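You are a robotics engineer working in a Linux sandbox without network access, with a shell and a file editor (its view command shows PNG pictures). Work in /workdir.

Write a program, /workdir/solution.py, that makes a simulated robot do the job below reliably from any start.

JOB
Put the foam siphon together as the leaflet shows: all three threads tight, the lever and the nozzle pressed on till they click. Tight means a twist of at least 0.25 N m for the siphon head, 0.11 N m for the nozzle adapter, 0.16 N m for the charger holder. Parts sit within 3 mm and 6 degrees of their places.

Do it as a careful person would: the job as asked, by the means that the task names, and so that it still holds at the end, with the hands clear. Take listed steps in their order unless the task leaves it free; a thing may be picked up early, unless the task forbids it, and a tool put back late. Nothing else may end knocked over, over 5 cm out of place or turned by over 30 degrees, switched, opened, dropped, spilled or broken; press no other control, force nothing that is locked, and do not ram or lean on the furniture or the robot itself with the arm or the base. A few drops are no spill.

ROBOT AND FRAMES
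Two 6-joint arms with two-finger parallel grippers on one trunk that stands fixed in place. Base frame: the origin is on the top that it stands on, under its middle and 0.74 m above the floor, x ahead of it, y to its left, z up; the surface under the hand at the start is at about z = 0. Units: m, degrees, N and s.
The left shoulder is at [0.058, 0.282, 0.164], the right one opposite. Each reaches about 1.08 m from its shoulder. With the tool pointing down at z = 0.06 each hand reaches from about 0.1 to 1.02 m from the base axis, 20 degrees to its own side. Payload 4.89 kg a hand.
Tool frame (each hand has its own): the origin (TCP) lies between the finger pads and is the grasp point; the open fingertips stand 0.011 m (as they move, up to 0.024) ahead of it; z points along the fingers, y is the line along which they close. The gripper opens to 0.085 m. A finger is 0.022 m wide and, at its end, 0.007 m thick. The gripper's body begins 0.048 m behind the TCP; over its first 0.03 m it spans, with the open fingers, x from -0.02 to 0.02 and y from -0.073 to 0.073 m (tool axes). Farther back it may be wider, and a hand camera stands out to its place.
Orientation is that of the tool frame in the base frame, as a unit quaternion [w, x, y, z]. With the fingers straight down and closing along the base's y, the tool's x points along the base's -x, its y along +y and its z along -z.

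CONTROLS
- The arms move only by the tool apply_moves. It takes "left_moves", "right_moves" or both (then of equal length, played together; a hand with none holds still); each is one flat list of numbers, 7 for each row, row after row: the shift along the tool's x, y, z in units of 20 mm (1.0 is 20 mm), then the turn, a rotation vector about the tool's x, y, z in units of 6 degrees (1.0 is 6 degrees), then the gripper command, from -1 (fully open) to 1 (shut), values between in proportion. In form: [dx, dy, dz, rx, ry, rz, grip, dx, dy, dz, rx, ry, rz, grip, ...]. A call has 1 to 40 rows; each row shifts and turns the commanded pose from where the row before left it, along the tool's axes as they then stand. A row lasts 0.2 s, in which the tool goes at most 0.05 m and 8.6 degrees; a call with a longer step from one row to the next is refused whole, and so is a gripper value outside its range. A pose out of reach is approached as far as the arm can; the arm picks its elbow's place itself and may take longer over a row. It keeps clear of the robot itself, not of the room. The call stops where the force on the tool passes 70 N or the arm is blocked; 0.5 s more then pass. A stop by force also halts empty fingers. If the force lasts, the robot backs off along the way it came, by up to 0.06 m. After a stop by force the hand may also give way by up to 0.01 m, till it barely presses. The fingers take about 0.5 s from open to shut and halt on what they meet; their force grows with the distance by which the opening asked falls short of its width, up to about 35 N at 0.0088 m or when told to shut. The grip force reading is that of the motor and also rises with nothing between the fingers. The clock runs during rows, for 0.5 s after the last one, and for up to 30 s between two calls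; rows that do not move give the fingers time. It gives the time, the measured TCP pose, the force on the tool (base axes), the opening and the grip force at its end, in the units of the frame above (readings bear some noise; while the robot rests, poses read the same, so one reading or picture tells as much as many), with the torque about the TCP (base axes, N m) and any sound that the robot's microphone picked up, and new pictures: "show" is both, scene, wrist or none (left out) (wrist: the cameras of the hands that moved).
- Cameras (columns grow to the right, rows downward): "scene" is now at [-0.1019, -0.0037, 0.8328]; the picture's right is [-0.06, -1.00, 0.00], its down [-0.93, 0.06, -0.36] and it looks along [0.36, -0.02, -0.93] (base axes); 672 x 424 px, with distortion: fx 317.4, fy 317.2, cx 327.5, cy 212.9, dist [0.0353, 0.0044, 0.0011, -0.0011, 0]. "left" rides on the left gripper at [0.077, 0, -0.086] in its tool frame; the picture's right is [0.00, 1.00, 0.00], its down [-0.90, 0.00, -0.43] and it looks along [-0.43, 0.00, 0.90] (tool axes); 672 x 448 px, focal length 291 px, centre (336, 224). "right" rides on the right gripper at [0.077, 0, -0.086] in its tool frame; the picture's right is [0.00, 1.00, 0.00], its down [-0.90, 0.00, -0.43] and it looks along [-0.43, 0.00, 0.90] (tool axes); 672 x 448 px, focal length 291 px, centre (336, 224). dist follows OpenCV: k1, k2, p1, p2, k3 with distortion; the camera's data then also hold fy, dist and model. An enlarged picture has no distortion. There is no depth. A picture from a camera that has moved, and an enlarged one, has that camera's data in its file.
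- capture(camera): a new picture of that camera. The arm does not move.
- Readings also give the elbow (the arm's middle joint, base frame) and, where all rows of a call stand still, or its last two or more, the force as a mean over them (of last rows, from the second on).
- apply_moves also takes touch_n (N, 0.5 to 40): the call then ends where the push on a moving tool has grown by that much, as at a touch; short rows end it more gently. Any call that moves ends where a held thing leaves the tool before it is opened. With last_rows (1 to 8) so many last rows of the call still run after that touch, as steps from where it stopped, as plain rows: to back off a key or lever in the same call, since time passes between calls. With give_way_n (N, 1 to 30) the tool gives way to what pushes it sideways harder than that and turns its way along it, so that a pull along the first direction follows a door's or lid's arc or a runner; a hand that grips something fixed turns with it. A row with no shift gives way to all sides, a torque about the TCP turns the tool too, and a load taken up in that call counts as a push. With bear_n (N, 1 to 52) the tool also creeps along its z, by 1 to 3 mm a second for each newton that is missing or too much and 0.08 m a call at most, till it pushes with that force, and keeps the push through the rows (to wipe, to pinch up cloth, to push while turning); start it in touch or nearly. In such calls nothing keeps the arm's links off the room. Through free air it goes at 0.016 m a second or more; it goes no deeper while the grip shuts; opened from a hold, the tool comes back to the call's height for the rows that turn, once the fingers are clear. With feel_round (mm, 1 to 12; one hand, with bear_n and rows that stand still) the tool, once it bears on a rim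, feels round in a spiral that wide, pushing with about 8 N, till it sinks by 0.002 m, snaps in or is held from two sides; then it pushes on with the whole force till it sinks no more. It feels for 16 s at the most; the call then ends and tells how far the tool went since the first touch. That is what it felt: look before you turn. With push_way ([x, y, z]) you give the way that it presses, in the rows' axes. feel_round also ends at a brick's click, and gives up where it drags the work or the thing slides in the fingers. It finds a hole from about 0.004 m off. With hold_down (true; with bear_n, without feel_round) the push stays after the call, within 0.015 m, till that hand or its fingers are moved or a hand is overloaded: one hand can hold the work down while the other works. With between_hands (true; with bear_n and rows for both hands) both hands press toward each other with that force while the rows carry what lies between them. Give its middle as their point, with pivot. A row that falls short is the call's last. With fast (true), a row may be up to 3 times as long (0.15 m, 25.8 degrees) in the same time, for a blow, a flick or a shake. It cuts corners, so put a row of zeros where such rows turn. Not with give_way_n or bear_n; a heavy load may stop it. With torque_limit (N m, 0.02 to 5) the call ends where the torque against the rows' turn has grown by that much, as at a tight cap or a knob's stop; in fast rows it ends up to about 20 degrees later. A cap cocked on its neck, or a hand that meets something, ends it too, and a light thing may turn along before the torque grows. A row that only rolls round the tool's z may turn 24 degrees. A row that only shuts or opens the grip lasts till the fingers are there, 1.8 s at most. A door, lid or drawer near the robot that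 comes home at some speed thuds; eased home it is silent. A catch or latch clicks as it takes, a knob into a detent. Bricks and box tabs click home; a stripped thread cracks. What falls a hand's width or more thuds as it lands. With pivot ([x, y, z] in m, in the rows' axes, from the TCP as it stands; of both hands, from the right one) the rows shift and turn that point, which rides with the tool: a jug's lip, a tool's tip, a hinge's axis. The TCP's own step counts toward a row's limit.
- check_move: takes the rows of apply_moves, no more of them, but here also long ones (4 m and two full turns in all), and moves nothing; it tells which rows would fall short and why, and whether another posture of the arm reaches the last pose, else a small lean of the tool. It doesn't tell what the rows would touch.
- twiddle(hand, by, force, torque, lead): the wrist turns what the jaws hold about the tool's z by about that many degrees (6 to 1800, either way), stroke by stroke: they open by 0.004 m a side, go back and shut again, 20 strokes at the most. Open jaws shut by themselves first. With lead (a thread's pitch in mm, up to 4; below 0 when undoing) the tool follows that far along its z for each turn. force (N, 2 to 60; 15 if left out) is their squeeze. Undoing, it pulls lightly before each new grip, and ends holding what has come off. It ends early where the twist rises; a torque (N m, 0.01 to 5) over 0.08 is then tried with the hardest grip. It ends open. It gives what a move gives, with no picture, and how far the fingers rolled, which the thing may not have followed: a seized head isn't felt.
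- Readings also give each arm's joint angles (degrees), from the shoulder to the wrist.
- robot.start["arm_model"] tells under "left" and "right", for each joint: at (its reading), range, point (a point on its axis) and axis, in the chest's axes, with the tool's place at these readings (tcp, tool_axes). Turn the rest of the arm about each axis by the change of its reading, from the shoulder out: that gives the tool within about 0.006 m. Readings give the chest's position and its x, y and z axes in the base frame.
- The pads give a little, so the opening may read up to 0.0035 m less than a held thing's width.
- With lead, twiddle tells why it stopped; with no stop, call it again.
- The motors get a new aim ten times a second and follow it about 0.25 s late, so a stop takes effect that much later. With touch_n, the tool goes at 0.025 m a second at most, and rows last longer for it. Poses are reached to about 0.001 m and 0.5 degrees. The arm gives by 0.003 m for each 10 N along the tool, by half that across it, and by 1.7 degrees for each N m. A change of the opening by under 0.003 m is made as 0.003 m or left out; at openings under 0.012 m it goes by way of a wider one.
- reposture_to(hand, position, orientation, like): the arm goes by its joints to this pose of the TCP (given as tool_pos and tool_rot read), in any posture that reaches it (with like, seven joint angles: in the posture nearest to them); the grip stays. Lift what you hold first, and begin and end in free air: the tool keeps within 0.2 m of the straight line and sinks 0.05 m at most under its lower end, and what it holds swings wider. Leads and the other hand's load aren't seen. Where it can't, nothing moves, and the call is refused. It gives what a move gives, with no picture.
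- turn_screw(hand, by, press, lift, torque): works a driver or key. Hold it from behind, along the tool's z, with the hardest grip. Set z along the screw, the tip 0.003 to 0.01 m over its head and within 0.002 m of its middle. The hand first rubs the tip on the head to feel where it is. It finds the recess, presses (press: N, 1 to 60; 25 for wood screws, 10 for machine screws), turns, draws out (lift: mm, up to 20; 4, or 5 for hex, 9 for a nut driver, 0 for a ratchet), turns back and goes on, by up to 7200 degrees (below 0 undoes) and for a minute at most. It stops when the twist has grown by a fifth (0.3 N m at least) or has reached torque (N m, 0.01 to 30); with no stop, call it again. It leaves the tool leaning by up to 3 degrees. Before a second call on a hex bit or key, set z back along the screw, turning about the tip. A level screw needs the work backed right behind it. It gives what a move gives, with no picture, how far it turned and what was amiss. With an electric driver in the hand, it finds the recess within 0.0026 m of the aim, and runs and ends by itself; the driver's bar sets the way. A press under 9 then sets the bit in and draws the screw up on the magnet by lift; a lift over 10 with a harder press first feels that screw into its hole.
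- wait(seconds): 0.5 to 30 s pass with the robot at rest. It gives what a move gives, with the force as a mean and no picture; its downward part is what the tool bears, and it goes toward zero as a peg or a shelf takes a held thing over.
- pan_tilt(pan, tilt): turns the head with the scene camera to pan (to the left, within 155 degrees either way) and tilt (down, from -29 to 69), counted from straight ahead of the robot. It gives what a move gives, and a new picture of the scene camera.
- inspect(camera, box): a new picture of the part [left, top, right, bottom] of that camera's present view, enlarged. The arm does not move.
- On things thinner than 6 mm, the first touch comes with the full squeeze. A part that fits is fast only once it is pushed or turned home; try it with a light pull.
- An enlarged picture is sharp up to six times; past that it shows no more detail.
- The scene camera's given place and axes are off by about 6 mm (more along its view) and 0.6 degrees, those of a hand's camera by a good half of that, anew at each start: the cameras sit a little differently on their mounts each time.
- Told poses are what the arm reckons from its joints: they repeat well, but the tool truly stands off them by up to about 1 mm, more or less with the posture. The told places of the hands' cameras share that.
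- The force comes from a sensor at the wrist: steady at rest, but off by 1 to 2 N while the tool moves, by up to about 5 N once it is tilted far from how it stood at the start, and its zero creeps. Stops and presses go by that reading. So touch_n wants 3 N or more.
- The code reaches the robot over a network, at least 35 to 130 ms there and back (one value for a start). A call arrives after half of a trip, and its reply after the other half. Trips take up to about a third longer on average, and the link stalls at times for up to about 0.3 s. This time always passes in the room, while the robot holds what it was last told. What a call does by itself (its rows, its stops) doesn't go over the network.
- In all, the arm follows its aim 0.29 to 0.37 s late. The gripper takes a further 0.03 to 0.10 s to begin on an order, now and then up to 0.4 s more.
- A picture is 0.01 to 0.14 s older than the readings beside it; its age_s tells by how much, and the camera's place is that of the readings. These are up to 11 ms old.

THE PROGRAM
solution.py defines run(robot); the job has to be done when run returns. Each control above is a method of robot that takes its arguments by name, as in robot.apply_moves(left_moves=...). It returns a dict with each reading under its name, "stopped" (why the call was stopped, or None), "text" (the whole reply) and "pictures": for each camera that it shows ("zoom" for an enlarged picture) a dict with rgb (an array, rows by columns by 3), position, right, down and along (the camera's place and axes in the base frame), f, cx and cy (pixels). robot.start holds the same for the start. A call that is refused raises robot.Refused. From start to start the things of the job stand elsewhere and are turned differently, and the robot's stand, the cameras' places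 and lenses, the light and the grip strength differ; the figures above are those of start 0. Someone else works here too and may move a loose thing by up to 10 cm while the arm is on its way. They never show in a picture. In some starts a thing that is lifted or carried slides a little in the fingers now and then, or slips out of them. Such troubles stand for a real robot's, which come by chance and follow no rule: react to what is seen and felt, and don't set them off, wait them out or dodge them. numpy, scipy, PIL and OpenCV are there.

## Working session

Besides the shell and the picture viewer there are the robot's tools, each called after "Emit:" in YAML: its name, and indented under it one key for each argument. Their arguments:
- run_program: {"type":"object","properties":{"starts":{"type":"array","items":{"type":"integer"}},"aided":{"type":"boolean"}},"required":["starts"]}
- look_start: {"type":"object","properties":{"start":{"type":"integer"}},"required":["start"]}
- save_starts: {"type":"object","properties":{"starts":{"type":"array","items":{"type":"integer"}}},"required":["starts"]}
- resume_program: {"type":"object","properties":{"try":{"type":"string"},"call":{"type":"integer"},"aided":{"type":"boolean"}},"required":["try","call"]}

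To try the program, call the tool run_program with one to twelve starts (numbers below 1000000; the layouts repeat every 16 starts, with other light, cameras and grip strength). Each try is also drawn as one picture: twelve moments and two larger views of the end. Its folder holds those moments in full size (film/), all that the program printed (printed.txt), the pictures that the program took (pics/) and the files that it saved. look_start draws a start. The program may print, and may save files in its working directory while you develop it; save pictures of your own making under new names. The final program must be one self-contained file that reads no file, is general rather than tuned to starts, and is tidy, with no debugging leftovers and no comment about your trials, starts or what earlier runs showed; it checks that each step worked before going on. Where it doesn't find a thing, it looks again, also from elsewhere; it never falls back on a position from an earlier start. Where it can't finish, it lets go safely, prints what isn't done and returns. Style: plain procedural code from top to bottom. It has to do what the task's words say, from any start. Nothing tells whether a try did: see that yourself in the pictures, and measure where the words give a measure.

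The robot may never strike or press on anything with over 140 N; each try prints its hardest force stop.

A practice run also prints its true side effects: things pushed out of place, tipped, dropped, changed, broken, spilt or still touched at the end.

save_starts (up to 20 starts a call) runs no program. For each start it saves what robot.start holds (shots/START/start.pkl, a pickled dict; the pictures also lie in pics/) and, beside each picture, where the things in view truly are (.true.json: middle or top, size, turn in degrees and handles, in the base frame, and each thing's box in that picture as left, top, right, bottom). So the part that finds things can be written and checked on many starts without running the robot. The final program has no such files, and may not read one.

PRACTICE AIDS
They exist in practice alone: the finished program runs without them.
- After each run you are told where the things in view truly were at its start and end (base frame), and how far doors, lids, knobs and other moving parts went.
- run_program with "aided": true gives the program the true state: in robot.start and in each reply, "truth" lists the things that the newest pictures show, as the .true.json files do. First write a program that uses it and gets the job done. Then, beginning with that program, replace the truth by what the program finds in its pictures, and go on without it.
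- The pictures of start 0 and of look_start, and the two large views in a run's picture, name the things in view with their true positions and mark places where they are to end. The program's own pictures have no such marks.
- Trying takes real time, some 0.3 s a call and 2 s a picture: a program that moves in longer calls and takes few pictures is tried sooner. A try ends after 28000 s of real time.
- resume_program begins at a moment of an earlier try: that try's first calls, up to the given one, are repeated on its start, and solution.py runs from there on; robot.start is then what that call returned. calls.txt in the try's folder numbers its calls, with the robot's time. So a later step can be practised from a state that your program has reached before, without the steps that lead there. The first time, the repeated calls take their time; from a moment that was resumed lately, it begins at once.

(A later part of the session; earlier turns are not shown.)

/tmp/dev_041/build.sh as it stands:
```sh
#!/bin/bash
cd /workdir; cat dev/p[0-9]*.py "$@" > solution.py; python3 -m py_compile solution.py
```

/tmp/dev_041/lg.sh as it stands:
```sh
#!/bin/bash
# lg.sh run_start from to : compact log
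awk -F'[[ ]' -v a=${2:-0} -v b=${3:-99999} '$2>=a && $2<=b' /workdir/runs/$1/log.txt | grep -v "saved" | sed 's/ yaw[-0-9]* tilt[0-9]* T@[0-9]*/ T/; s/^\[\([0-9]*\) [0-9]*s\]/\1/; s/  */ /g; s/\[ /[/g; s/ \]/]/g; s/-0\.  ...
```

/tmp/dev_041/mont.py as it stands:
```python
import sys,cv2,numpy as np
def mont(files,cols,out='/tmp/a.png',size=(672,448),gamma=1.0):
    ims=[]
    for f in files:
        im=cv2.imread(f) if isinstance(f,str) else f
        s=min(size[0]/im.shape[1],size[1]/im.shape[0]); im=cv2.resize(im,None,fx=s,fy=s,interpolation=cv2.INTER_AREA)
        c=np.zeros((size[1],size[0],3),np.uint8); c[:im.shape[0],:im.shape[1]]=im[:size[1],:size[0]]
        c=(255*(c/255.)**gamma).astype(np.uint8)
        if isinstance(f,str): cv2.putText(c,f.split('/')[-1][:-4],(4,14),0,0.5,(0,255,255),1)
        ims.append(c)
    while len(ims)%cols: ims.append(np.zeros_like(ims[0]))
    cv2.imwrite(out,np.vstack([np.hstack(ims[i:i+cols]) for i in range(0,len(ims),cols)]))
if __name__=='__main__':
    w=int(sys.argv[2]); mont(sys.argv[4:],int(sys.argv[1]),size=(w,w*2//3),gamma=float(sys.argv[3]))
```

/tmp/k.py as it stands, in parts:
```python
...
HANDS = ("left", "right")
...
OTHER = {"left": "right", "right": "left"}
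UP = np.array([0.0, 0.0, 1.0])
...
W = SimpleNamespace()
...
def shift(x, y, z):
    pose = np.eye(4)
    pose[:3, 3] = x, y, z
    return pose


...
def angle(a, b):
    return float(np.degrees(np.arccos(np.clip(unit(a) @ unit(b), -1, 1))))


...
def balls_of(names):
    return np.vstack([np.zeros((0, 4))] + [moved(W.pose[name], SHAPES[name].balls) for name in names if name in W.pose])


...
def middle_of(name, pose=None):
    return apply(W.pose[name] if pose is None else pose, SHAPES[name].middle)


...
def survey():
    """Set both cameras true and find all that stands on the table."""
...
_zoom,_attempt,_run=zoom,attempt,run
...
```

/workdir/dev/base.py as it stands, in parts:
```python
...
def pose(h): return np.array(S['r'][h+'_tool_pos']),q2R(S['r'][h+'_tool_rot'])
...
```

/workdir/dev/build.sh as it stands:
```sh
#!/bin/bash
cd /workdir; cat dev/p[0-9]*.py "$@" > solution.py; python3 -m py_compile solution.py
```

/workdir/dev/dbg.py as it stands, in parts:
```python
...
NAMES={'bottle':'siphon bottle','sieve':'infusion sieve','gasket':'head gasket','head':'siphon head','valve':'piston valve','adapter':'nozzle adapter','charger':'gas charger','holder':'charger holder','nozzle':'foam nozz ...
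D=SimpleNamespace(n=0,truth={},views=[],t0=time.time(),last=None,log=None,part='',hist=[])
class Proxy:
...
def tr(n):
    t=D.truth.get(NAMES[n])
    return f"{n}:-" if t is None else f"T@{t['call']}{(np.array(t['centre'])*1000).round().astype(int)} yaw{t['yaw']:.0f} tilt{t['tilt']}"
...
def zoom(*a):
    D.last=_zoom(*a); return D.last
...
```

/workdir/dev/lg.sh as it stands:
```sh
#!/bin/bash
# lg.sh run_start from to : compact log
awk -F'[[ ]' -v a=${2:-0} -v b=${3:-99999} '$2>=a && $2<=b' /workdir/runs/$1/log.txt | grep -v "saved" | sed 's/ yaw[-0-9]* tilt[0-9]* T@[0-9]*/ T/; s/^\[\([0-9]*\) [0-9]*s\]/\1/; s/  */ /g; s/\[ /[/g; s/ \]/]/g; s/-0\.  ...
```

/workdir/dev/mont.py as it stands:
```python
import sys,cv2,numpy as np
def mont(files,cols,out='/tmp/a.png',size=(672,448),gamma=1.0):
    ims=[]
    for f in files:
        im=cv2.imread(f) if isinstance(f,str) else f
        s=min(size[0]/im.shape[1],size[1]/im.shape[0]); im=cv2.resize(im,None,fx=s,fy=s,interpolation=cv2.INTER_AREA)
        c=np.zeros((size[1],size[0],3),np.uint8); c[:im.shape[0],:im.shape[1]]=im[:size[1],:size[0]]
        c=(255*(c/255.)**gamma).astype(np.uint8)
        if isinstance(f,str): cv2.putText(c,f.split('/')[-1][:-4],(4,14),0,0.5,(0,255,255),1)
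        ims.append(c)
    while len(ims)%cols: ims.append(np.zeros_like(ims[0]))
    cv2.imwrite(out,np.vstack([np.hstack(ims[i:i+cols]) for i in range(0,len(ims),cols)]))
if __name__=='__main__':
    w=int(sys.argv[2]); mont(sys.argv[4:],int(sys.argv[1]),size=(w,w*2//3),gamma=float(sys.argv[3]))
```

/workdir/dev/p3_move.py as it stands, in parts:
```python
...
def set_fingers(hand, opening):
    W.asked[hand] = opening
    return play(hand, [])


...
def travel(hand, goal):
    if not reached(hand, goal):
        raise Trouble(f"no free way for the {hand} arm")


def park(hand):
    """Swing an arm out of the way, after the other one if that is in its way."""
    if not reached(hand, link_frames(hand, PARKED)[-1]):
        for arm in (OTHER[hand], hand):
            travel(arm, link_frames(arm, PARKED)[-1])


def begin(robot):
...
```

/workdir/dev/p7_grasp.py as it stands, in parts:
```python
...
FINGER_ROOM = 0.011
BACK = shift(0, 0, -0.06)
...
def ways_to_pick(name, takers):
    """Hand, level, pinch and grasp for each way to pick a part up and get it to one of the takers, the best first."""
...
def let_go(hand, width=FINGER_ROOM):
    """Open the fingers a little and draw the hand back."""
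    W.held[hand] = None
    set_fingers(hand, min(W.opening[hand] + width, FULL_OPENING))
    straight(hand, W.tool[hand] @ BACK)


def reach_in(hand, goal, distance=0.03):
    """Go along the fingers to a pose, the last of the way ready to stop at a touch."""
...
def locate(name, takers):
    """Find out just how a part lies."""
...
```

```bash
cd /workdir && W=140 dev/lg.sh 054_start35 250 300 | grep -v "close valve 0\.[0-3]"; echo; W=140 dev/lg.sh 054_start45 272 330| grep -v "close valve 0\.[0-3]" | head -12; grep -n '"valve"' dev/p1_shapes.py; cd runs/061_start67/pics;  python3 ../../../dev/mont.py 5 256 0.9 {284,286,293,316,318,325,348,351,356,361}_zoom.png; python3 - <<'E'
import json,numpy as np
for c in (284,293,316,325,348,356):
        j=json.load(open(f'{c}_zoom.json'))
        p=np.array(j['position']); d=np.array(j['along'])+np.array(j['right'])*(336-j['cx'])/j['f']+np.array(j['down'])*(224-j['cy'])/j['f']; print(c,(p+d*(0.015-p[2])/d[2]).round(3))
E
```

```text
252 close valve 0.88 [202.2 397 20] yaw-0 tilt0 valve:-
252 way right -1 45 12
258 hover valve 0.64 [0.1 1.2 0.1 0 0 0] [202.2 397 20] yaw-0 tilt0 valve:-
263 TROUBLE add_part the fingers closed to 0.000 m on the valve
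265 start valve 1
282 close valve 0.73 [268 361.7 14.2] yaw-115 tilt81 valve:-
282 way right -1 9 12
289 hover valve 0.55 [0.3 0.3 0 0 0 -0.5] [268 361.7 14.2] yaw-115 tilt81 valve:-
294 load valve 0.68 0.7 [-0.3 0 -0.5 0 -0.7 -0.2] [276.9 357.5 73.6] yaw-116 tilt81 valve:-
297 laid valve [0.3 0.18 0]

275 close valve 0.79 [108.4 249.3 12] yaw0 tilt0 valve:-
275 way right 0 0 12
278 hover valve 0.54 [0.2 1.3 0.1 0 0 0] [108.4 249.3 12] yaw0 tilt0 valve:-
283 TROUBLE add_part the fingers closed to 0.000 m on the valve
285 start valve 1
321 close valve 0.82 [141.3 184.6 11.2] yaw172 tilt123 valve:-
321 way right -1 4 12
324 hover valve 0.69 [0.6 0.4 0 0 0 -0.1] [141.3 184.6 11.2] yaw172 tilt123 valve:-
329 load valve 0.7 0.76 [-0.3 -0.3 0.1 -0.4 1.6 -0.8] [138.6 187.7 71.4] yaw172 tilt123 valve:-
86:    "valve": shape(lathe([(0, 0), (2.2, 0), (3.5, 1.3), (3.5, 14), (6.1, 14), (6.1, 22.6), (4.7, 24), (0, 24)])),
105:PARTS = ("bottle", "sieve", "gasket", "head", "valve", "adapter", "lever", "charger", "holder", "nozzle")
114:        ("valve", "white", 0.019, [ON_FOOT, ON_SIDE, ON_TOP]),
284 [0.191 0.403 0.015]
293 [0.204 0.402 0.015]
316 [0.273 0.377 0.015]
325 [0.275 0.371 0.015]
348 [0.277 0.377 0.015]
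356 [0.284 0.377 0.015]
```

View /tmp/a.png

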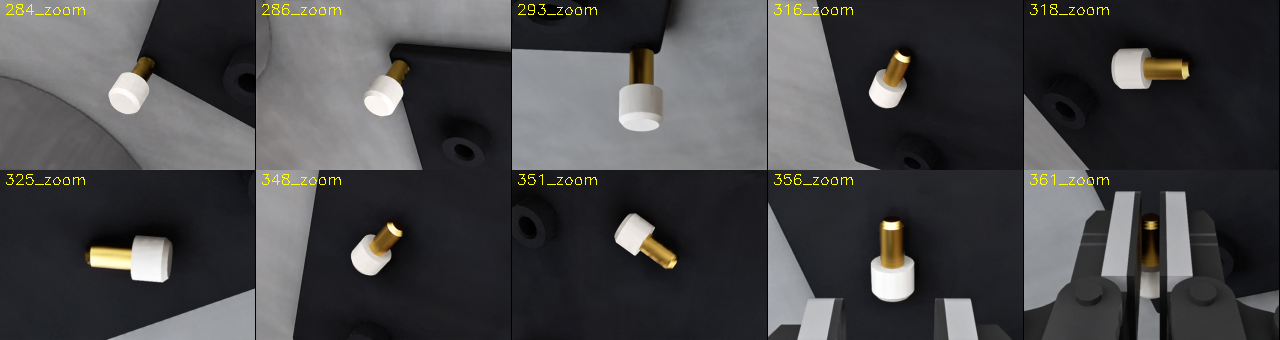

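```bash
cd /workdir && cat > dev/t1.py <<'E'
def run1(robot):
    begin(Proxy(robot)); survey(); name='valve'
    locate(name,HANDS)
    hand,level,place,grasp=next(ways_to_pick(name,HANDS)); park(OTHER[hand]); out=[f'lean{angle((W.pose[name]@grasp)[:3,2],-UP):.0f}']
    for style,off in [(1,1),(1,-1.5),(1,2),(1,-2),(1,2.5),(0,0),(0,1),(0,-1.5),(0,2),(0,-2),(0,2.5)]:
        set_fingers(hand, place.width + FINGER_ROOM)
        travel(hand, W.pose[name] @ grasp @ BACK); zoom(hand, balls_of([name]), 0.01)
        t=D.truth[NAMES[name]]
        if t['call']!=D.n or t['tilt']>3: out.append(f'fell {tr(name)}'); break
        W.pose[name]=shift(*(np.array(t['centre'][:2])-middle_of(name)[:2]),0)@W.pose[name]
        reach_in(hand, W.pose[name] @ grasp @ shift(0,off/1000,0))
        if style:
            for w in (.007,.0037,.0004): set_fingers(hand,place.width+w)
        set_fingers(hand,0); out.append(f'{style}/{off}:{W.opening[hand]*1000:.1f}')
        for w in (.0004,.004): set_fingers(hand,place.width+w)
        let_go(hand,.007)
    print(*out)
E
dev/build.sh dev/dbg.py dev/t1.py
```

```text
(no output)
```

Emit:
run_program:
  starts: [67,43,45,35,64]
  aided: true

```text
start 67: the program ran to its end; ended at 296 s after 172 calls; force stops 0; side effects: none; picture: runs/063_start67/film.png
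truly, at the start (base frame, m): siphon bottle middle [0.125, 0.1, 0.073], turned -168.0 degrees; infusion sieve middle [0.13, 0.295, 0.018], turned 37.0 degrees; head gasket middle [0.249, 0.277, 0.023], turned 96.0 degrees; gas charger middle [0.216, 0.182, 0.033], turned 176.0 degrees; siphon head middle [0.399, 0.172, 0.028], turned 87.0 degrees; nozzle adapter middle [0.217, -0.178, 0.011], turned -90.0 degrees; siphon lever middle [0.391, -0.149, 0.008], turned 33.0 degrees; charger holder middle [0.228, 0.095, 0.015], turned -78.0 degrees; foam nozzle middle [0.312, 0.077, 0.008], turned -11.0 degrees; siphon leaflet middle [0.562, 0.093, 0.133], turned -92.0 degrees; charger rack middle [0.302, -0.037, 0.019], turned -89.0 degrees; sieve rack middle [0.284, 0.325, 0.017], turned -84.0 degrees
truly, at the end (base frame, m): siphon bottle middle [0.125, 0.1, 0.073], turned -168.0 degrees; infusion sieve middle [0.13, 0.295, 0.018], turned 37.0 degrees; head gasket middle [0.249, 0.277, 0.023], turned 96.0 degrees; piston valve middle [0.202, 0.401, 0.02], turned -23.0 degrees; gas charger middle [0.216, 0.182, 0.033], turned 176.0 degrees; siphon head middle [0.399, 0.172, 0.028], turned 87.0 degrees; nozzle adapter middle [0.217, -0.178, 0.011], turned -90.0 degrees; siphon lever middle [0.391, -0.149, 0.008], turned 33.0 degrees; charger holder middle [0.228, 0.095, 0.015], turned -78.0 degrees; foam nozzle middle [0.312, 0.077, 0.008], turned -11.0 degrees; sieve rack middle [0.284, 0.325, 0.017], turned -84.0 degrees; siphon leaflet middle [0.562, 0.093, 0.133], turned -92.0 degrees; charger rack middle [0.302, -0.037, 0.019], turned -89.0 degrees
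lean45 1/1:12.4 1/-1.5:12.4 1/2:12.4 1/-2:12.0 1/2.5:12.0 0/0:12.0 0/1:12.0 0/-1.5:12.4 0/2:12.4 0/-2:12.4 0/2.5:12.4
calls 172 real 223

start 43: the program ran to its end; ended at 259 s after 159 calls; force stops 0; side effects: none; picture: runs/063_start43/film.png
truly, at the start (base frame, m): siphon bottle middle [0.139, -0.14, 0.073], turned -173.0 degrees; infusion sieve middle [0.094, 0.264, 0.018], turned -172.0 degrees; head gasket middle [0.24, 0.15, 0.023], turned 90.0 degrees; piston valve middle [0.334, 0.076, 0.012], turned -59.0 degrees; gas charger middle [0.443, -0.077, 0.033], turned 177.0 degrees; siphon head middle [0.136, -0.008, 0.028], turned -58.0 degrees; nozzle adapter middle [0.474, -0.195, 0.011], turned 12.0 degrees; siphon lever middle [0.359, -0.026, 0.008], turned 180.0 degrees; charger holder middle [0.269, -0.112, 0.023], turned -12.0 degrees; foam nozzle middle [0.409, 0.137, 0.008], turned -103.0 degrees; siphon leaflet middle [0.583, 0.052, 0.133], turned -88.0 degrees; soda gun leaflet middle [0.579, -0.64, 0.133], turned -90.0 degrees; gun valve middle [0.347, -0.401, 0.029], turned 90.0 degrees; gun valve middle [0.347, -0.449, 0.029], turned 90.0 degrees; gun valve middle [0.302, -0.401, 0.029], turned 90.0 degrees; gun valve middle [0.302, -0.449, 0.029], turned 90.0 degrees
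truly, at the end (base frame, m): siphon bottle middle [0.139, -0.14, 0.073], turned -173.0 degrees; infusion sieve middle [0.094, 0.264, 0.018], turned -172.0 degrees; head gasket middle [0.24, 0.15, 0.023], turned 90.0 degrees; piston valve middle [0.333, 0.076, 0.012], turned -55.0 degrees; gas charger middle [0.443, -0.077, 0.033], turned 177.0 degrees; siphon head middle [0.136, -0.008, 0.028], turned -58.0 degrees; nozzle adapter middle [0.474, -0.195, 0.011], turned 12.0 degrees; siphon lever middle [0.359, -0.026, 0.008], turned 180.0 degrees; charger holder middle [0.269, -0.112, 0.023], turned -12.0 degrees; foam nozzle middle [0.409, 0.137, 0.008], turned -103.0 degrees; sieve rack middle [0.28, 0.195, 0.017], turned -90.0 degrees; charger rack middle [0.277, -0.132, 0.019], turned -88.0 degrees; siphon leaflet middle [0.583, 0.052, 0.133], turned -88.0 degrees
lean0 1/1:11.9 1/-1.5:12.5 1/2:11.9 1/-2:12.5 1/2.5:12.5 0/0:11.9 0/1:11.9 0/-1.5:12.5 0/2:11.9 0/-2:12.5 0/2.5:11.9
calls 159 real 195

start 45: the program ran to its end; ended at 268 s after 164 calls; force stops 0; side effects: none; picture: runs/063_start45/film.png
truly, at the start (base frame, m): siphon bottle middle [0.116, 0.083, 0.073], turned -79.0 degrees; infusion sieve middle [0.401, 0.228, 0.018], turned 176.0 degrees; head gasket middle [0.219, 0.249, 0.023], turned 91.0 degrees; gas charger middle [0.418, -0.156, 0.033], turned -134.0 degrees; siphon head middle [0.467, 0.35, 0.028], turned 118.0 degrees; nozzle adapter middle [0.308, 0.114, 0.011], turned -16.0 degrees; siphon lever middle [0.139, 0.168, 0.008], turned 91.0 degrees; charger holder middle [0.099, -0.047, 0.015], turned 157.0 degrees; foam nozzle middle [0.248, 0.093, 0.008], turned -166.0 degrees; siphon leaflet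 middle [0.59, 0.047, 0.133], turned -91.0 degrees; charger rack middle [0.28, -0.035, 0.019], turned -90.0 degrees
truly, at the end (base frame, m): siphon bottle middle [0.116, 0.083, 0.073], turned -79.0 degrees; infusion sieve middle [0.401, 0.228, 0.018], turned 176.0 degrees; head gasket middle [0.219, 0.249, 0.023], turned 91.0 degrees; piston valve middle [0.104, 0.251, 0.012], turned -125.0 degrees; gas charger middle [0.418, -0.156, 0.033], turned -134.0 degrees; siphon head middle [0.467, 0.35, 0.028], turned 118.0 degrees; nozzle adapter middle [0.308, 0.114, 0.011], turned -16.0 degrees; siphon lever middle [0.139, 0.168, 0.008], turned 91.0 degrees; charger holder middle [0.099, -0.047, 0.015], turned 157.0 degrees; foam nozzle middle [0.248, 0.093, 0.008], turned -166.0 degrees; sieve rack middle [0.258, 0.295, 0.017], turned -89.0 degrees; charger rack middle [0.28, -0.035, 0.019], turned -90.0 degrees
lean0 1/1:12.4 1/-1.5:12.4 1/2:12.8 1/-2:12.8 1/2.5:12.8 0/0:12.4 0/1:12.4 0/-1.5:12.4 0/2:12.4 0/-2:12.4 0/2.5:12.4
calls 164 real 201

start 35: the program ran to its end; ended at 298 s after 169 calls; force stops 0; side effects: none; picture: runs/063_start35/film.png
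truly, at the start (base frame, m): siphon bottle middle [0.125, 0.1, 0.073], turned -168.0 degrees; infusion sieve middle [0.13, 0.295, 0.018], turned 37.0 degrees; head gasket middle [0.249, 0.277, 0.023], turned 96.0 degrees; gas charger middle [0.216, 0.182, 0.033], turned 176.0 degrees; siphon head middle [0.399, 0.172, 0.028], turned 87.0 degrees; nozzle adapter middle [0.217, -0.178, 0.011], turned -90.0 degrees; siphon lever middle [0.391, -0.149, 0.008], turned 33.0 degrees; charger holder middle [0.228, 0.095, 0.015], turned -78.0 degrees; foam nozzle middle [0.312, 0.077, 0.008], turned -11.0 degrees; siphon leaflet middle [0.562, 0.093, 0.133], turned -92.0 degrees; charger rack middle [0.302, -0.037, 0.019], turned -89.0 degrees
truly, at the end (base frame, m): siphon bottle middle [0.125, 0.1, 0.073], turned -168.0 degrees; infusion sieve middle [0.13, 0.295, 0.018], turned 37.0 degrees; head gasket middle [0.249, 0.277, 0.023], turned 96.0 degrees; piston valve middle [0.203, 0.401, 0.02], turned -23.0 degrees; gas charger middle [0.216, 0.182, 0.033], turned 176.0 degrees; siphon head middle [0.399, 0.172, 0.028], turned 87.0 degrees; nozzle adapter middle [0.217, -0.178, 0.011], turned -90.0 degrees; siphon lever middle [0.391, -0.149, 0.008], turned 33.0 degrees; charger holder middle [0.228, 0.095, 0.015], turned -78.0 degrees; foam nozzle middle [0.312, 0.077, 0.008], turned -11.0 degrees; sieve rack middle [0.284, 0.325, 0.017], turned -84.0 degrees; siphon leaflet middle [0.562, 0.093, 0.133], turned -92.0 degrees; charger rack middle [0.302, -0.037, 0.019], turned -89.0 degrees
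lean45 1/1:12.5 1/-1.5:12.5 1/2:12.5 1/-2:12.7 1/2.5:12.7 0/0:12.5 0/1:12.5 0/-1.5:12.5 0/2:12.0 0/-2:12.5 0/2.5:12.0
calls 169 real 224

start 64: the program ran to its end; ended at 256 s after 161 calls; force stops 0; side effects: none; picture: runs/063_start64/film.png
truly, at the start (base frame, m): siphon bottle middle [0.295, 0.043, 0.073], turned -170.0 degrees; infusion sieve middle [0.38, 0.203, 0.018], turned -84.0 degrees; head gasket middle [0.24, 0.15, 0.023], turned 90.0 degrees; piston valve middle [0.178, 0.19, 0.012], turned 179.0 degrees; gas charger middle [0.144, -0.162, 0.033], turned 38.0 degrees; siphon head middle [0.087, 0.148, 0.028], turned 38.0 degrees; nozzle adapter middle [0.205, -0.216, 0.011], turned 28.0 degrees; siphon lever middle [0.406, 0.116, 0.008], turned -36.0 degrees; charger holder middle [0.161, 0.053, 0.015], turned -117.0 degrees; foam nozzle middle [0.111, -0.018, 0.008], turned 63.0 degrees; siphon leaflet middle [0.587, 0.033, 0.133], turned -90.0 degrees; soda gun leaflet middle [0.579, -0.64, 0.133], turned -90.0 degrees; gun valve middle [0.348, -0.401, 0.029], turned 90.0 degrees; gun valve middle [0.348, -0.449, 0.029], turned 90.0 degrees; sieve rack middle [0.28, 0.195, 0.017], turned -90.0 degrees
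truly, at the end (base frame, m): siphon bottle middle [0.295, 0.043, 0.073], turned -170.0 degrees; infusion sieve middle [0.38, 0.203, 0.018], turned -84.0 degrees; head gasket middle [0.24, 0.15, 0.023], turned 90.0 degrees; piston valve middle [0.176, 0.19, 0.012], turned 172.0 degrees; gas charger middle [0.144, -0.162, 0.033], turned 38.0 degrees; siphon head middle [0.087, 0.148, 0.028], turned 38.0 degrees; nozzle adapter middle [0.205, -0.216, 0.011], turned 28.0 degrees; siphon lever middle [0.406, 0.116, 0.008], turned -36.0 degrees; charger holder middle [0.161, 0.053, 0.015], turned -117.0 degrees; foam nozzle middle [0.111, -0.018, 0.008], turned 63.0 degrees; sieve rack middle [0.28, 0.195, 0.017], turned -90.0 degrees; charger rack middle [0.32, -0.137, 0.019], turned -123.0 degrees; siphon leaflet middle [0.587, 0.033, 0.133], turned -90.0 degrees
lean0 1/1:12.4 1/-1.5:12.4 1/2:12.4 1/-2:12.4 1/2.5:12.4 0/0:12.4 0/1:12.4 0/-1.5:12.4 0/2:12.4 0/-2:12.4 0/2.5:12.4
calls 161 real 197
```

```bash
cd /workdir && dev/build.sh dev/dbg.py
```

```text
(no output)
```

Emit:
run_program:
  starts: [68,69,70,71,72,73,74,75,76,77,78,81]

```text
start 68: the program ran to its end; ended at 1632 s after 721 calls; force stops 0; side effects: none; picture: runs/064_start68/film.png
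truly, at the start (base frame, m): siphon bottle middle [0.297, 0.049, 0.073], turned 14.0 degrees; infusion sieve middle [0.158, -0.071, 0.018], turned -141.0 degrees; head gasket middle [0.23, 0.144, 0.023], turned 88.0 degrees; piston valve middle [0.323, -0.015, 0.012], turned -67.0 degrees; gas charger middle [0.08, -0.245, 0.033], turned -94.0 degrees; siphon head middle [0.142, 0.287, 0.028], turned -141.0 degrees; nozzle adapter middle [0.198, -0.257, 0.011], turned 59.0 degrees; siphon lever middle [0.345, -0.067, 0.016], turned -121.0 degrees; charger holder middle [0.403, -0.168, 0.023], turned -134.0 degrees; foam nozzle middle [0.177, 0.056, 0.008], turned 108.0 degrees; siphon leaflet middle [0.571, 0.148, 0.133], turned -99.0 degrees; soda gun leaflet middle [0.579, -0.64, 0.133], turned -90.0 degrees; gun valve middle [0.348, -0.449, 0.029], turned 90.0 degrees; gun valve middle [0.348, -0.401, 0.029], turned 90.0 degrees; gun valve middle [0.303, -0.401, 0.029], turned 90.0 degrees; charger rack middle [0.32, -0.131, 0.019], turned -87.0 degrees
truly, at the end (base frame, m): siphon bottle middle [0.298, 0.047, 0.073], turned 12.0 degrees; piston valve middle [0.313, 0.045, 0.18], turned -46.0 degrees; gas charger middle [0.282, 0.049, 0.2], turned -59.0 degrees; siphon head middle [0.298, 0.047, 0.162], turned 173.0 degrees; nozzle adapter middle [0.313, 0.045, 0.189], turned 56.0 degrees; siphon lever middle [0.306, 0.085, 0.169], turned 172.0 degrees; charger holder middle [0.283, 0.049, 0.21], turned 95.0 degrees; foam nozzle middle [0.313, 0.045, 0.218], turned 70.0 degrees
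calls 721 real 3001

start 69: the program ran to its end; ended at 1604 s after 715 calls; force stops 0; side effects: none; picture: runs/064_start69/film.png
truly, at the start (base frame, m): siphon bottle middle [0.384, -0.08, 0.073], turned -28.0 degrees; infusion sieve middle [0.159, 0.126, 0.018], turned 176.0 degrees; head gasket middle [0.267, 0.126, 0.023], turned 74.0 degrees; piston valve middle [0.318, 0.219, 0.02], turned 33.0 degrees; gas charger middle [0.159, -0.116, 0.041], turned 48.0 degrees; siphon head middle [0.025, 0.223, 0.028], turned 179.0 degrees; nozzle adapter middle [0.292, -0.238, 0.011], turned -161.0 degrees; siphon lever middle [0.16, -0.219, 0.008], turned -10.0 degrees; charger holder middle [0.253, -0.058, 0.023], turned 99.0 degrees; foam nozzle middle [0.244, -0.173, 0.014], turned -27.0 degrees; siphon leaflet middle [0.576, 0.057, 0.133], turned -97.0 degrees; soda gun leaflet middle [0.579, -0.64, 0.133], turned -90.0 degrees; gun valve middle [0.348, -0.401, 0.029], turned 90.0 degrees; gun valve middle [0.348, -0.449, 0.029], turned 90.0 degrees; sieve rack middle [0.318, 0.158, 0.017], turned -106.0 degrees
truly, at the end (base frame, m): siphon bottle middle [0.381, -0.083, 0.073], turned -34.0 degrees; infusion sieve middle [0.381, -0.083, 0.14], turned -51.0 degrees; head gasket middle [0.38, -0.083, 0.15], turned 65.0 degrees; piston valve middle [0.386, -0.097, 0.18], turned -70.0 degrees; siphon head middle [0.381, -0.083, 0.162], turned 112.0 degrees; nozzle adapter middle [0.386, -0.098, 0.189], turned -8.0 degrees; siphon lever middle [0.418, -0.072, 0.169], turned 110.0 degrees; charger holder middle [0.375, -0.069, 0.21], turned 65.0 degrees; foam nozzle middle [0.386, -0.098, 0.218], turned -78.0 degrees
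calls 715 real 2930

start 70: the simulator could not run this start; take another

start 71: the program ran to its end; ended at 1479 s after 664 calls; force stops 0; side effects: none; picture: runs/064_start71/film.png
truly, at the start (base frame, m): siphon bottle middle [0.272, 0.055, 0.073], turned 126.0 degrees; infusion sieve middle [0.061, 0.204, 0.018], turned 53.0 degrees; head gasket middle [0.24, 0.15, 0.023], turned 90.0 degrees; piston valve middle [0.121, 0.172, 0.012], turned -22.0 degrees; gas charger middle [0.41, 0.02, 0.033], turned -166.0 degrees; siphon head middle [0.375, 0.116, 0.032], turned -44.0 degrees; nozzle adapter middle [0.164, 0.049, 0.011], turned -135.0 degrees; siphon lever middle [0.397, 0.221, 0.008], turned -85.0 degrees; charger holder middle [0.248, -0.067, 0.023], turned 99.0 degrees; foam nozzle middle [0.322, -0.021, 0.008], turned 7.0 degrees; siphon leaflet middle [0.558, -0.068, 0.133], turned -89.0 degrees; sieve rack middle [0.28, 0.195, 0.017], turned -90.0 degrees
truly, at the end (base frame, m): siphon bottle middle [0.275, 0.055, 0.073], turned 112.0 degrees; infusion sieve middle [0.275, 0.055, 0.14], turned 22.0 degrees; head gasket middle [0.275, 0.055, 0.15], turned 92.0 degrees; piston valve middle [0.261, 0.049, 0.18], turned -59.0 degrees; gas charger middle [0.289, 0.061, 0.2], turned -169.0 degrees; siphon head middle [0.275, 0.055, 0.162], turned 24.0 degrees; nozzle adapter middle [0.261, 0.049, 0.189], turned -134.0 degrees; siphon lever middle [0.288, 0.018, 0.169], turned 25.0 degrees; charger holder middle [0.289, 0.061, 0.21], turned 34.0 degrees; foam nozzle middle [0.261, 0.049, 0.218], turned 11.0 degrees
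calls 664 real 2860

start 72: the simulator could not run this start; take another

start 73: the program ran to its end; ended at 1547 s after 701 calls; force stops 0; side effects: none; picture: runs/064_start73/film.png
truly, at the start (base frame, m): siphon bottle middle [0.133, 0.097, 0.073], turned -48.0 degrees; infusion sieve middle [0.106, -0.038, 0.018], turned -101.0 degrees; head gasket middle [0.24, 0.05, 0.023], turned 90.0 degrees; piston valve middle [0.274, 0.239, 0.012], turned 147.0 degrees; gas charger middle [0.232, -0.088, 0.033], turned 40.0 degrees; siphon head middle [0.309, -0.059, 0.028], turned -78.0 degrees; nozzle adapter middle [0.142, -0.146, 0.011], turned 62.0 degrees; siphon lever middle [0.415, -0.055, 0.008], turned 38.0 degrees; charger holder middle [0.296, -0.415, 0.015], turned -13.0 degrees; foam nozzle middle [0.178, -0.051, 0.008], turned 24.0 degrees; siphon leaflet middle [0.578, -0.12, 0.133], turned -91.0 degrees; gun valve middle [0.347, -0.501, 0.029], turned 90.0 degrees; gun valve middle [0.347, -0.549, 0.029], turned 90.0 degrees; gun valve middle [0.302, -0.501, 0.029], turned 90.0 degrees; charger rack middle [0.28, -0.235, 0.019], turned -90.0 degrees; sieve rack middle [0.28, 0.095, 0.017], turned -90.0 degrees
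truly, at the end (base frame, m): siphon bottle middle [0.399, 0.158, 0.073], turned -81.0 degrees; gas charger middle [0.4, 0.143, 0.2], turned 81.0 degrees; siphon head middle [0.399, 0.158, 0.162], turned -87.0 degrees; nozzle adapter middle [0.399, 0.173, 0.189], turned -68.0 degrees; siphon lever middle [0.361, 0.159, 0.169], turned -87.0 degrees; charger holder middle [0.4, 0.143, 0.21], turned -141.0 degrees; foam nozzle middle [0.399, 0.173, 0.218], turned 20.0 degrees
calls 701 real 2812

start 74: the program ran to its end; ended at 1626 s after 697 calls; force stops 0; side effects: none; picture: runs/064_start74/film.png
truly, at the start (base frame, m): siphon bottle middle [0.024, 0.172, 0.073], turned 8.0 degrees; infusion sieve middle [0.128, 0.158, 0.018], turned -9.0 degrees; head gasket middle [0.24, 0.25, 0.023], turned 90.0 degrees; piston valve middle [0.389, 0.448, 0.012], turned 71.0 degrees; gas charger middle [0.396, 0.058, 0.033], turned 27.0 degrees; siphon head middle [0.246, 0.149, 0.028], turned 82.0 degrees; nozzle adapter middle [0.351, 0.05, 0.018], turned 168.0 degrees; siphon lever middle [0.37, 0.129, 0.008], turned 35.0 degrees; charger holder middle [0.11, 0.078, 0.015], turned -83.0 degrees; foam nozzle middle [0.106, 0.217, 0.008], turned -153.0 degrees; siphon leaflet middle [0.56, 0.102, 0.133], turned -90.0 degrees; charger rack middle [0.28, -0.035, 0.019], turned -90.0 degrees; sieve rack middle [0.28, 0.295, 0.017], turned -90.0 degrees
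truly, at the end (base frame, m): siphon bottle middle [0.362, -0.163, 0.073], turned 28.0 degrees; infusion sieve middle [0.362, -0.163, 0.14], turned -41.0 degrees; head gasket middle [0.363, -0.162, 0.15], turned 48.0 degrees; piston valve middle [0.351, -0.173, 0.18], turned -73.0 degrees; gas charger middle [0.374, -0.153, 0.2], turned 6.0 degrees; siphon head middle [0.362, -0.163, 0.162], turned 41.0 degrees; nozzle adapter middle [0.35, -0.173, 0.189], turned -118.0 degrees; siphon lever middle [0.385, -0.194, 0.169], turned 42.0 degrees; charger holder middle [0.374, -0.153, 0.21], turned 29.0 degrees; foam nozzle middle [0.35, -0.173, 0.218], turned -40.0 degrees
calls 697 real 2964

start 75: the program ran to its end; ended at 2078 s after 859 calls; force stops 0; side effects: none; picture: runs/064_start75/film.png
truly, at the start (base frame, m): siphon bottle middle [0.139, -0.14, 0.073], turned -173.0 degrees; infusion sieve middle [0.094, 0.264, 0.018], turned -172.0 degrees; head gasket middle [0.24, 0.15, 0.023], turned 90.0 degrees; piston valve middle [0.334, 0.076, 0.012], turned -59.0 degrees; gas charger middle [0.443, -0.076, 0.033], turned 178.0 degrees; siphon head middle [0.136, -0.008, 0.028], turned -58.0 degrees; nozzle adapter middle [0.474, -0.195, 0.011], turned 12.0 degrees; siphon lever middle [0.359, -0.026, 0.008], turned 180.0 degrees; charger holder middle [0.269, -0.112, 0.023], turned -12.0 degrees; foam nozzle middle [0.409, 0.137, 0.008], turned -103.0 degrees; siphon leaflet middle [0.583, 0.053, 0.133], turned -88.0 degrees; soda gun leaflet middle [0.579, -0.64, 0.133], turned -90.0 degrees; gun valve middle [0.348, -0.401, 0.029], turned 90.0 degrees; gun valve middle [0.348, -0.449, 0.029], turned 90.0 degrees; gun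 valve middle [0.303, -0.401, 0.029], turned 90.0 degrees; gun valve middle [0.303, -0.449, 0.029], turned 90.0 degrees
truly, at the end (base frame, m): siphon bottle middle [0.257, 0.0, 0.073], turned -178.0 degrees; head gasket middle [0.256, 0.0, 0.15], turned 68.0 degrees; piston valve middle [0.245, 0.009, 0.18], turned -144.0 degrees; gas charger middle [0.269, -0.009, 0.2], turned 177.0 degrees; siphon head middle [0.257, 0.0, 0.162], turned -36.0 degrees; nozzle adapter middle [0.245, 0.009, 0.189], turned 177.0 degrees; siphon lever middle [0.232, -0.03, 0.169], turned -35.0 degrees; charger holder middle [0.269, -0.009, 0.21], turned 64.0 degrees; foam nozzle middle [0.245, 0.009, 0.218], turned 146.0 degrees
calls 859 real 3227

start 76: the program ran to its end; ended at 1896 s after 783 calls; force stops 0; side effects: none; picture: runs/064_start76/film.png
truly, at the start (base frame, m): siphon bottle middle [0.06, 0.125, 0.073], turned -86.0 degrees; infusion sieve middle [0.209, 0.435, 0.018], turned -104.0 degrees; head gasket middle [0.233, 0.244, 0.023], turned 87.0 degrees; gas charger middle [0.305, 0.15, 0.033], turned 47.0 degrees; siphon head middle [0.412, 0.185, 0.028], turned -107.0 degrees; nozzle adapter middle [0.405, -0.144, 0.011], turned 168.0 degrees; siphon lever middle [0.416, 0.098, 0.008], turned 29.0 degrees; charger holder middle [0.237, 0.115, 0.015], turned 65.0 degrees; foam nozzle middle [0.154, -0.049, 0.008], turned 107.0 degrees; siphon leaflet middle [0.581, 0.014, 0.133], turned -95.0 degrees; charger rack middle [0.28, -0.035, 0.019], turned -90.0 degrees
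truly, at the end (base frame, m): siphon bottle middle [0.294, -0.162, 0.073], turned -79.0 degrees; infusion sieve middle [0.294, -0.162, 0.14], turned -179.0 degrees; head gasket middle [0.294, -0.162, 0.15], turned 81.0 degrees; piston valve middle [0.305, -0.153, 0.18], turned -153.0 degrees; gas charger middle [0.282, -0.172, 0.2], turned 24.0 degrees; siphon head middle [0.294, -0.162, 0.162], turned -142.0 degrees; nozzle adapter middle [0.306, -0.153, 0.189], turned -115.0 degrees; siphon lever middle [0.272, -0.13, 0.169], turned -142.0 degrees; charger holder middle [0.282, -0.172, 0.21], turned 107.0 degrees; foam nozzle middle [0.306, -0.153, 0.218], turned -61.0 degrees
calls 783 real 3161

start 77: the program ran to its end; ended at 1632 s after 711 calls; force stops 0; side effects: none; picture: runs/064_start77/film.png
truly, at the start (base frame, m): siphon bottle middle [0.116, 0.083, 0.073], turned -79.0 degrees; infusion sieve middle [0.401, 0.228, 0.018], turned 176.0 degrees; head gasket middle [0.219, 0.249, 0.023], turned 91.0 degrees; gas charger middle [0.418, -0.155, 0.033], turned -134.0 degrees; siphon head middle [0.467, 0.35, 0.028], turned 118.0 degrees; nozzle adapter middle [0.308, 0.114, 0.011], turned -16.0 degrees; siphon lever middle [0.138, 0.168, 0.008], turned 91.0 degrees; charger holder middle [0.099, -0.047, 0.015], turned 157.0 degrees; foam nozzle middle [0.248, 0.093, 0.008], turned -166.0 degrees; siphon leaflet middle [0.59, 0.047, 0.133], turned -91.0 degrees; charger rack middle [0.28, -0.035, 0.019], turned -90.0 degrees
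truly, at the end (base frame, m): siphon bottle middle [0.404, 0.019, 0.073], turned -112.0 degrees; infusion sieve middle [0.404, 0.019, 0.14], turned 128.0 degrees; head gasket middle [0.404, 0.02, 0.15], turned 68.0 degrees; gas charger middle [0.405, 0.034, 0.2], turned -122.0 degrees; siphon head middle [0.404, 0.019, 0.162], turned 88.0 degrees; nozzle adapter middle [0.404, 0.004, 0.189], turned -29.0 degrees; siphon lever middle [0.443, 0.016, 0.169], turned 89.0 degrees; charger holder middle [0.405, 0.035, 0.21], turned 130.0 degrees; foam nozzle middle [0.404, 0.004, 0.218], turned -160.0 degrees
calls 711 real 2957

start 78: the program ran to its end; ended at 1494 s after 655 calls; force stops 0; side effects: none; picture: runs/064_start78/film.png
truly, at the start (base frame, m): siphon bottle middle [0.39, 0.045, 0.073], turned -85.0 degrees; infusion sieve middle [0.375, 0.145, 0.022], turned 72.0 degrees; head gasket middle [0.24, 0.15, 0.023], turned 90.0 degrees; piston valve middle [0.434, 0.275, 0.012], turned 21.0 degrees; gas charger middle [0.225, 0.055, 0.033], turned 53.0 degrees; siphon head middle [0.168, 0.295, 0.028], turned -51.0 degrees; nozzle adapter middle [0.082, -0.055, 0.011], turned -90.0 degrees; siphon lever middle [0.158, -0.073, 0.008], turned 102.0 degrees; charger holder middle [0.392, -0.237, 0.015], turned -33.0 degrees; foam nozzle middle [0.256, -0.268, 0.008], turned 118.0 degrees; siphon leaflet middle [0.581, 0.01, 0.133], turned -84.0 degrees; gun valve middle [0.347, -0.401, 0.029], turned 90.0 degrees; gun valve middle [0.347, -0.449, 0.029], turned 90.0 degrees; gun valve middle [0.302, -0.401, 0.029], turned 90.0 degrees
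truly, at the end (base frame, m): siphon bottle middle [0.391, 0.041, 0.073], turned -80.0 degrees; infusion sieve middle [0.392, 0.041, 0.14], turned 136.0 degrees; head gasket middle [0.391, 0.041, 0.15], turned 93.0 degrees; piston valve middle [0.39, 0.056, 0.18], turned 38.0 degrees; gas charger middle [0.394, 0.026, 0.2], turned 36.0 degrees; siphon head middle [0.391, 0.041, 0.162], turned -83.0 degrees; nozzle adapter middle [0.39, 0.057, 0.189], turned -65.0 degrees; siphon lever middle [0.353, 0.04, 0.169], turned -83.0 degrees; charger holder middle [0.393, 0.026, 0.21], turned 137.0 degrees; foam nozzle middle [0.39, 0.057, 0.218], turned 168.0 degrees
calls 655 real 2763

start 81: the program ran to its end; ended at 1589 s after 723 calls; force stops 0; side effects: none; picture: runs/064_start81/film.png
truly, at the start (base frame, m): siphon bottle middle [0.324, 0.107, 0.073], turned -35.0 degrees; infusion sieve middle [0.413, 0.099, 0.018], turned -95.0 degrees; head gasket middle [0.248, 0.212, 0.023], turned 98.0 degrees; piston valve middle [0.126, 0.272, 0.012], turned -165.0 degrees; gas charger middle [0.401, 0.204, 0.033], turned 72.0 degrees; siphon head middle [0.257, 0.423, 0.028], turned -50.0 degrees; nozzle adapter middle [0.055, 0.072, 0.011], turned -172.0 degrees; siphon lever middle [0.196, -0.121, 0.006], turned 122.0 degrees; charger holder middle [0.131, 0.087, 0.015], turned -27.0 degrees; foam nozzle middle [0.401, -0.177, 0.008], turned 123.0 degrees; siphon leaflet middle [0.588, 0.215, 0.133], turned -100.0 degrees; charger rack middle [0.302, -0.065, 0.019], turned -79.0 degrees; sieve rack middle [0.281, 0.263, 0.017], turned -82.0 degrees
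truly, at the end (base frame, m): siphon bottle middle [0.321, 0.108, 0.073], turned -33.0 degrees; infusion sieve middle [0.321, 0.109, 0.14], turned -94.0 degrees; head gasket middle [0.321, 0.11, 0.15], turned 86.0 degrees; gas charger middle [0.323, 0.093, 0.2], turned 79.0 degrees; siphon head middle [0.321, 0.108, 0.162], turned -82.0 degrees; nozzle adapter middle [0.319, 0.123, 0.189], turned 150.0 degrees; siphon lever middle [0.282, 0.106, 0.169], turned -82.0 degrees; charger holder middle [0.323, 0.093, 0.21], turned 48.0 degrees; foam nozzle middle [0.319, 0.123, 0.218], turned 59.0 degrees
calls 723 real 2916
```

```bash
cd /workdir; ls runs/064_start70 runs/064_start72 2>&1 | head; for s in 68 69 71 73 74 75 76 77 78 81; do f=runs/064_start$s/log.txt; echo "== $s tight $(grep '] tight' $f | awk '{m=0;for(i=5;i<=NF;i++)if($i>m)m=$i; printf "%s ",m}') snaps $(grep -c 'HEARD snap' $f) $(tail -1 $f)"; grep -E "TROUBLE|drag| met " $f | grep -v "fetched again" | cut -c1-100; done
```

```text
runs/064_start70:
log.txt
pics
printed.txt
solution.py

runs/064_start72:
log.txt
pics
printed.txt
== 68 tight 0.7 0.26 0.39  snaps 2 [721 1632s] end ()
[244 560s] TROUBLE add_part the fingers closed to 0.000 m on the valve
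== 69 tight 0.62 0.22 0.36  snaps 2 [715 1604s] end ()
[66 140s] TROUBLE add_part the sieve has left the fingers
== 71 tight 0.59 0.23 0.37  snaps 2 [664 1479s] end ()
== 73 tight 0.77 0.19 0.39  snaps 2 [701 1547s] end ()
[419 902s] TROUBLE add_part the fingers closed to 0.000 m on the lever
== 74 tight 0.55 0.19 0.53  snaps 2 [697 1626s] end ()
== 75 tight 0.57 0.26 0.54  snaps 2 [859 2078s] end ()
[491 1147s] TROUBLE take_places the lever has left the fingers
[538 1313s] drag lever left 2 0.065 0.058 [-0.04   -0.0693  0.    ]
[788 1917s] drag nozzle left 22 0.052 0.0436 [-0.0566 -0.0566  0.    ]
== 76 tight 0.7 0.23 0.46  snaps 2 [783 1896s] end ()
[462 1094s] TROUBLE add_part the lever caught on a rim
[495 1177s] TROUBLE add_part the lever caught on a rim
[747 1789s] TROUBLE add_part no free way for the right arm
== 77 tight 0.71 0.27 0.53  snaps 2 [711 1632s] end ()
== 78 tight 0.64 0.22 0.36  snaps 2 [655 1494s] end ()
== 81 tight 0.67 0.21 0.37  snaps 2 [723 1588s] end ()
[459 968s] TROUBLE add_part no room to work on the lever
```

```bash
cd /workdir; for s in 70 72; do tail -3 runs/064_start$s/log.txt | cut -c1-130; tail -2 runs/064_start$s/printed.txt | cut -c1-200; grep -c TROUBLE runs/064_start$s/log.txt; ls -l --time-style=full-iso runs/064_start$s/log.txt | cut -c24-70; done; dmesg 2>/dev/null | tail -3 | cut -c1-200; free -m | head -2
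```

```text
[21 39s] pads left 0.62
[40 75s] pads right 0.61
0
t 49 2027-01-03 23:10:21.812491118 +0000 runs/0
[19 25s] pads left 0.64
[38 60s] pads right 0.63
0
t 49 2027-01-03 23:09:58.156490253 +0000 runs/0
               total        used        free      shared  buff/cache   available
Mem:            3984         298        3753          13         113        3686
```

```bash
cd /workdir && W=130 dev/lg.sh 064_start76 440 530 | grep -v siphon; W=130 dev/lg.sh 064_start76 735 750; echo; W=130 dev/lg.sh 064_start81 448 462
```

```text
440 load lever 0.58 0.66 [-0.3 -0.2 0.8 -1 -0.3 0.3] [313.2 45.8 117.5] yaw-108 tilt52 lever:-
442 meet lever 0.9 [0.1 0.8 -0.2 0 -1.1 -0.4] [313.1 45.8 117.4] yaw-108 tilt52 lever:-
448 load lever 0.46 0.64 [-2.5 -0.1 -0.4 0 5.5 -0.2] [313.4 43.9 117] yaw-109 tilt53 lever:-
448 plan lever left 0 False
457 load lever 0.42 0.58 [0.3 -0.2 1.5 -0.3 -3.2 0.8] [299.5 -161.4 238] yaw-137 tilt0 lever:-
461 in lever [-0.2 -0.1 39.5 -0.3 0.1 0.1]
462 TROUBLE add_part the lever caught on a rim
465 laid lever [0.38 0.12 0]
469 start lever 1
475 close lever 0.76 [378.6 119.4 8.9] yaw-122 tilt19 lever:-
475 way left 0 4 16
478 hover lever 0.68 [0.2 -0.1 0 0 0 -0.5] [378.6 119.4 8.9] yaw-122 tilt19 lever:-
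483 load lever 0.58 0.65 [0.6 0.3 0.6 0.2 -2.7 -0.2] [381.9 117.2 68.7] yaw-123 tilt19 lever:-
483 plan lever left 0 False
490 load lever 0.65 0.64 [-0.4 0 -0.1 0.2 1.2 0.2] [298.7 -160.3 245.3] yaw-138 tilt0 lever:-
494 in lever [-0.1 0.3 40.5 -0.4 0.1 -0.2]
495 TROUBLE add_part the lever caught on a rim
498 laid lever [0.38 0.12 0]
502 start lever 2
508 close lever 0.74 [380.2 119.4 8.9] yaw-120 tilt19 lever:-
508 way right 0 4 16
511 hover lever 0.48 [-0.7 0.3 0 0 0 0.8] [380.2 119.4 8.9] yaw-120 tilt19 lever:-
516 load lever 0.66 0.69 [-0.6 0.3 0.7 0.8 1.4 -0.5] [383 117.5 68.7] yaw-119 tilt19 lever:-
516 plan lever right 0 True
735 siphon 2 0.48 [-0.4 0 -0.3 -0.1 0 -0.4] [295.1 -162.6 162.3] yaw-141 tilt0 head:-
736 load nozzle 0.74 0.74 [0 0 0 0.1 -0.2 0] [343.9 -132.7 285.4] yaw-150 tilt0 nozzle:-
740 in nozzle [0.3 -0.1 30.5 0.1 -0.1 -0.2]
746 siphon 2 0.53 [0.1 0 -1 -0.2 -0.2 -0.2] [295.2 -162.6 162.3] yaw-142 tilt0 head:-
746 seat nozzle [0.82 0.82] [0.1 0.1 -0.7 0.2 -0.1 0] [307.2 -153.1 223.3] yaw-150 tilt0 nozzle:-
747 TROUBLE add_part no free way for the right arm

451 load lever 0.55 0.64 [1.3 0 -3 -0.6 1 0.3] [312.5 -153.8 196.3] yaw89 tilt53 lever:-
453 meet lever 0.91 [-1.9 0.6 0.7 -0.3 -2 3.7] [312.6 -153.8 196.2] yaw89 tilt53 lever:-
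459 load lever 0.73 0.75 [0.4 0.4 0.1 0.5 -0.3 -0.4] [311.4 -153.7 197.6] yaw95 tilt51 lever:-
459 TROUBLE add_part no room to work on the lever
```

```bash
cd /workdir && for s in 70 72 71; do echo $s $(ls runs/064_start$s/pics/*.png | awk -F/ '$4+0<46' | wc -l) $(ls -t --time-style=+%T -l runs/064_start$s/pics | awk '$7+0<46 && NR>1' | head -1 | awk '{print $6,$7}'); done; head -5 runs/064_start71/log.txt | cut -c1-100; sed -n 34,46p runs/064_start71/calls.txt | tr '\n' ';'; grep -h "saved bottle" runs/064*/log.txt runs/062*/log.txt | awk '{printf "%s ",$NF}'; sed -n 1,53p dev/p6_find.py
```

```text
70 20 00:00:00 000_left.json
72 22 00:00:00 000_left.json
71 22 00:00:00 000_left.json
[20 39s] pads left 0.67
[37 72s] pads right 0.64
[37 72s] start bottle 0
[38 73s] saved bottle real 866
[38 73s] start sieve 0
34 68.9 s apply_moves;35 69.0 s capture;36 71.7 s apply_moves;37 71.8 s capture;38 72.8 s wait;39 77.9 s wait;40 82.0 s apply_moves;41 86.5 s apply_moves;42 86.9 s inspect;43 94.0 s apply_moves;44 94.3 s inspect;45 108.7 s apply_moves;46 110.5 s apply_moves;854 861 866 194 847 869 851 822 863 871 124 128 124 129 125 

# ---------------------------------------------------------------- finding things

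# Where the left hand looks over the table from (x, y, yaw, pitch); the right hand mirrors it.
LOOKOUTS = ((0.33, 0.10, 0, 0), (0.36, -0.10, -90, 0), (0.30, -0.30, -90, 0), (0.20, -0.12, -180, 0),
            (0.22, -0.20, -135, -20), (0.36, 0.06, -180, 0))
MORE_LOOKOUTS = ((0.33, -0.05, 30, 0), (0.40, 0.30, -45, 0), (0.36, 0.30, 45, 0), (0.33, 0.25, 150, 0))


def lookouts(hand, places=LOOKOUTS):
    """Bring a hand to each of its lookouts in turn, with the other arm out of the way."""
    park(OTHER[hand])
    for x, y, yaw, pitch in places:
        pose = shift(x, SIDE[hand] * y, travel_height()) @ turn("z", SIDE[hand] * yaw) @ turn("y", -pitch) @ DOWN
        if reached(hand, pose):
            yield pose


def candidates(name, views, rests):
    """Poses that a thing may have by these views, the likeliest first."""
    reach = 0.024 if name in ("gasket", "bottle") else 0.016 if name in PARTS else 0.04
    found = []
    for place in likely_places(name, views)[:4 + 2 * W.tries]:
        best = poses_at(name, place[:3], views, rests, reach)[:1]
        found += [(merit + 0.5 * place[3], pose) for pose, merit in best]
        if best and best[0][1] > 0.6:
            break
    return [pose for _, pose in sorted(found, key=lambda result: -result[0])]


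def survey():
    """Set both cameras true and find all that stands on the table."""
    for hand in HANDS:
        straight(hand, raised(W.tool[hand], max(0.01, 0.36 - W.tool[hand][2, 3])))
    park("left" if W.tool["left"][1, 3] + W.tool["right"][1, 3] > 0 else "right")
    views = []
    for hand in HANDS:
        own, pads = [], []
        for _ in lookouts(hand):
            own.append(look(hand))
            pads += pad_views(hand) if len(own) in (2, 4) else []
        if len(pads) < 2 or true_camera(hand, pads) < 0.35:
            raise Trouble(f"the {hand} camera can't be set true")
        W.table_colour[hand] = np.median([view.rgb[:270:4, ::4] for view in own], (0, 1, 2)).astype(np.float32)
        views += own
    W.pose["leaflet"] = W.pose["leaflet's prop"] = on_table(find_leaflet(views))
    for name in ("blue rack", "black rack", "white rack", "bottle", "gasket", "nozzle", "charger", "holder", "head",
                 "sieve", "lever", "valve", "adapter"):
        for pose in candidates(name, views, SHAPES[name].rests[:3 if name == "lever" else 1])[:1]:
            W.pose[name] = settled(name, pose) if name in SEATS else on_table(pose)
            if name == "blue rack":
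                W.pose["soda gun"] = shift(*pose[:3, 3]) @ turn("z", -90)
```

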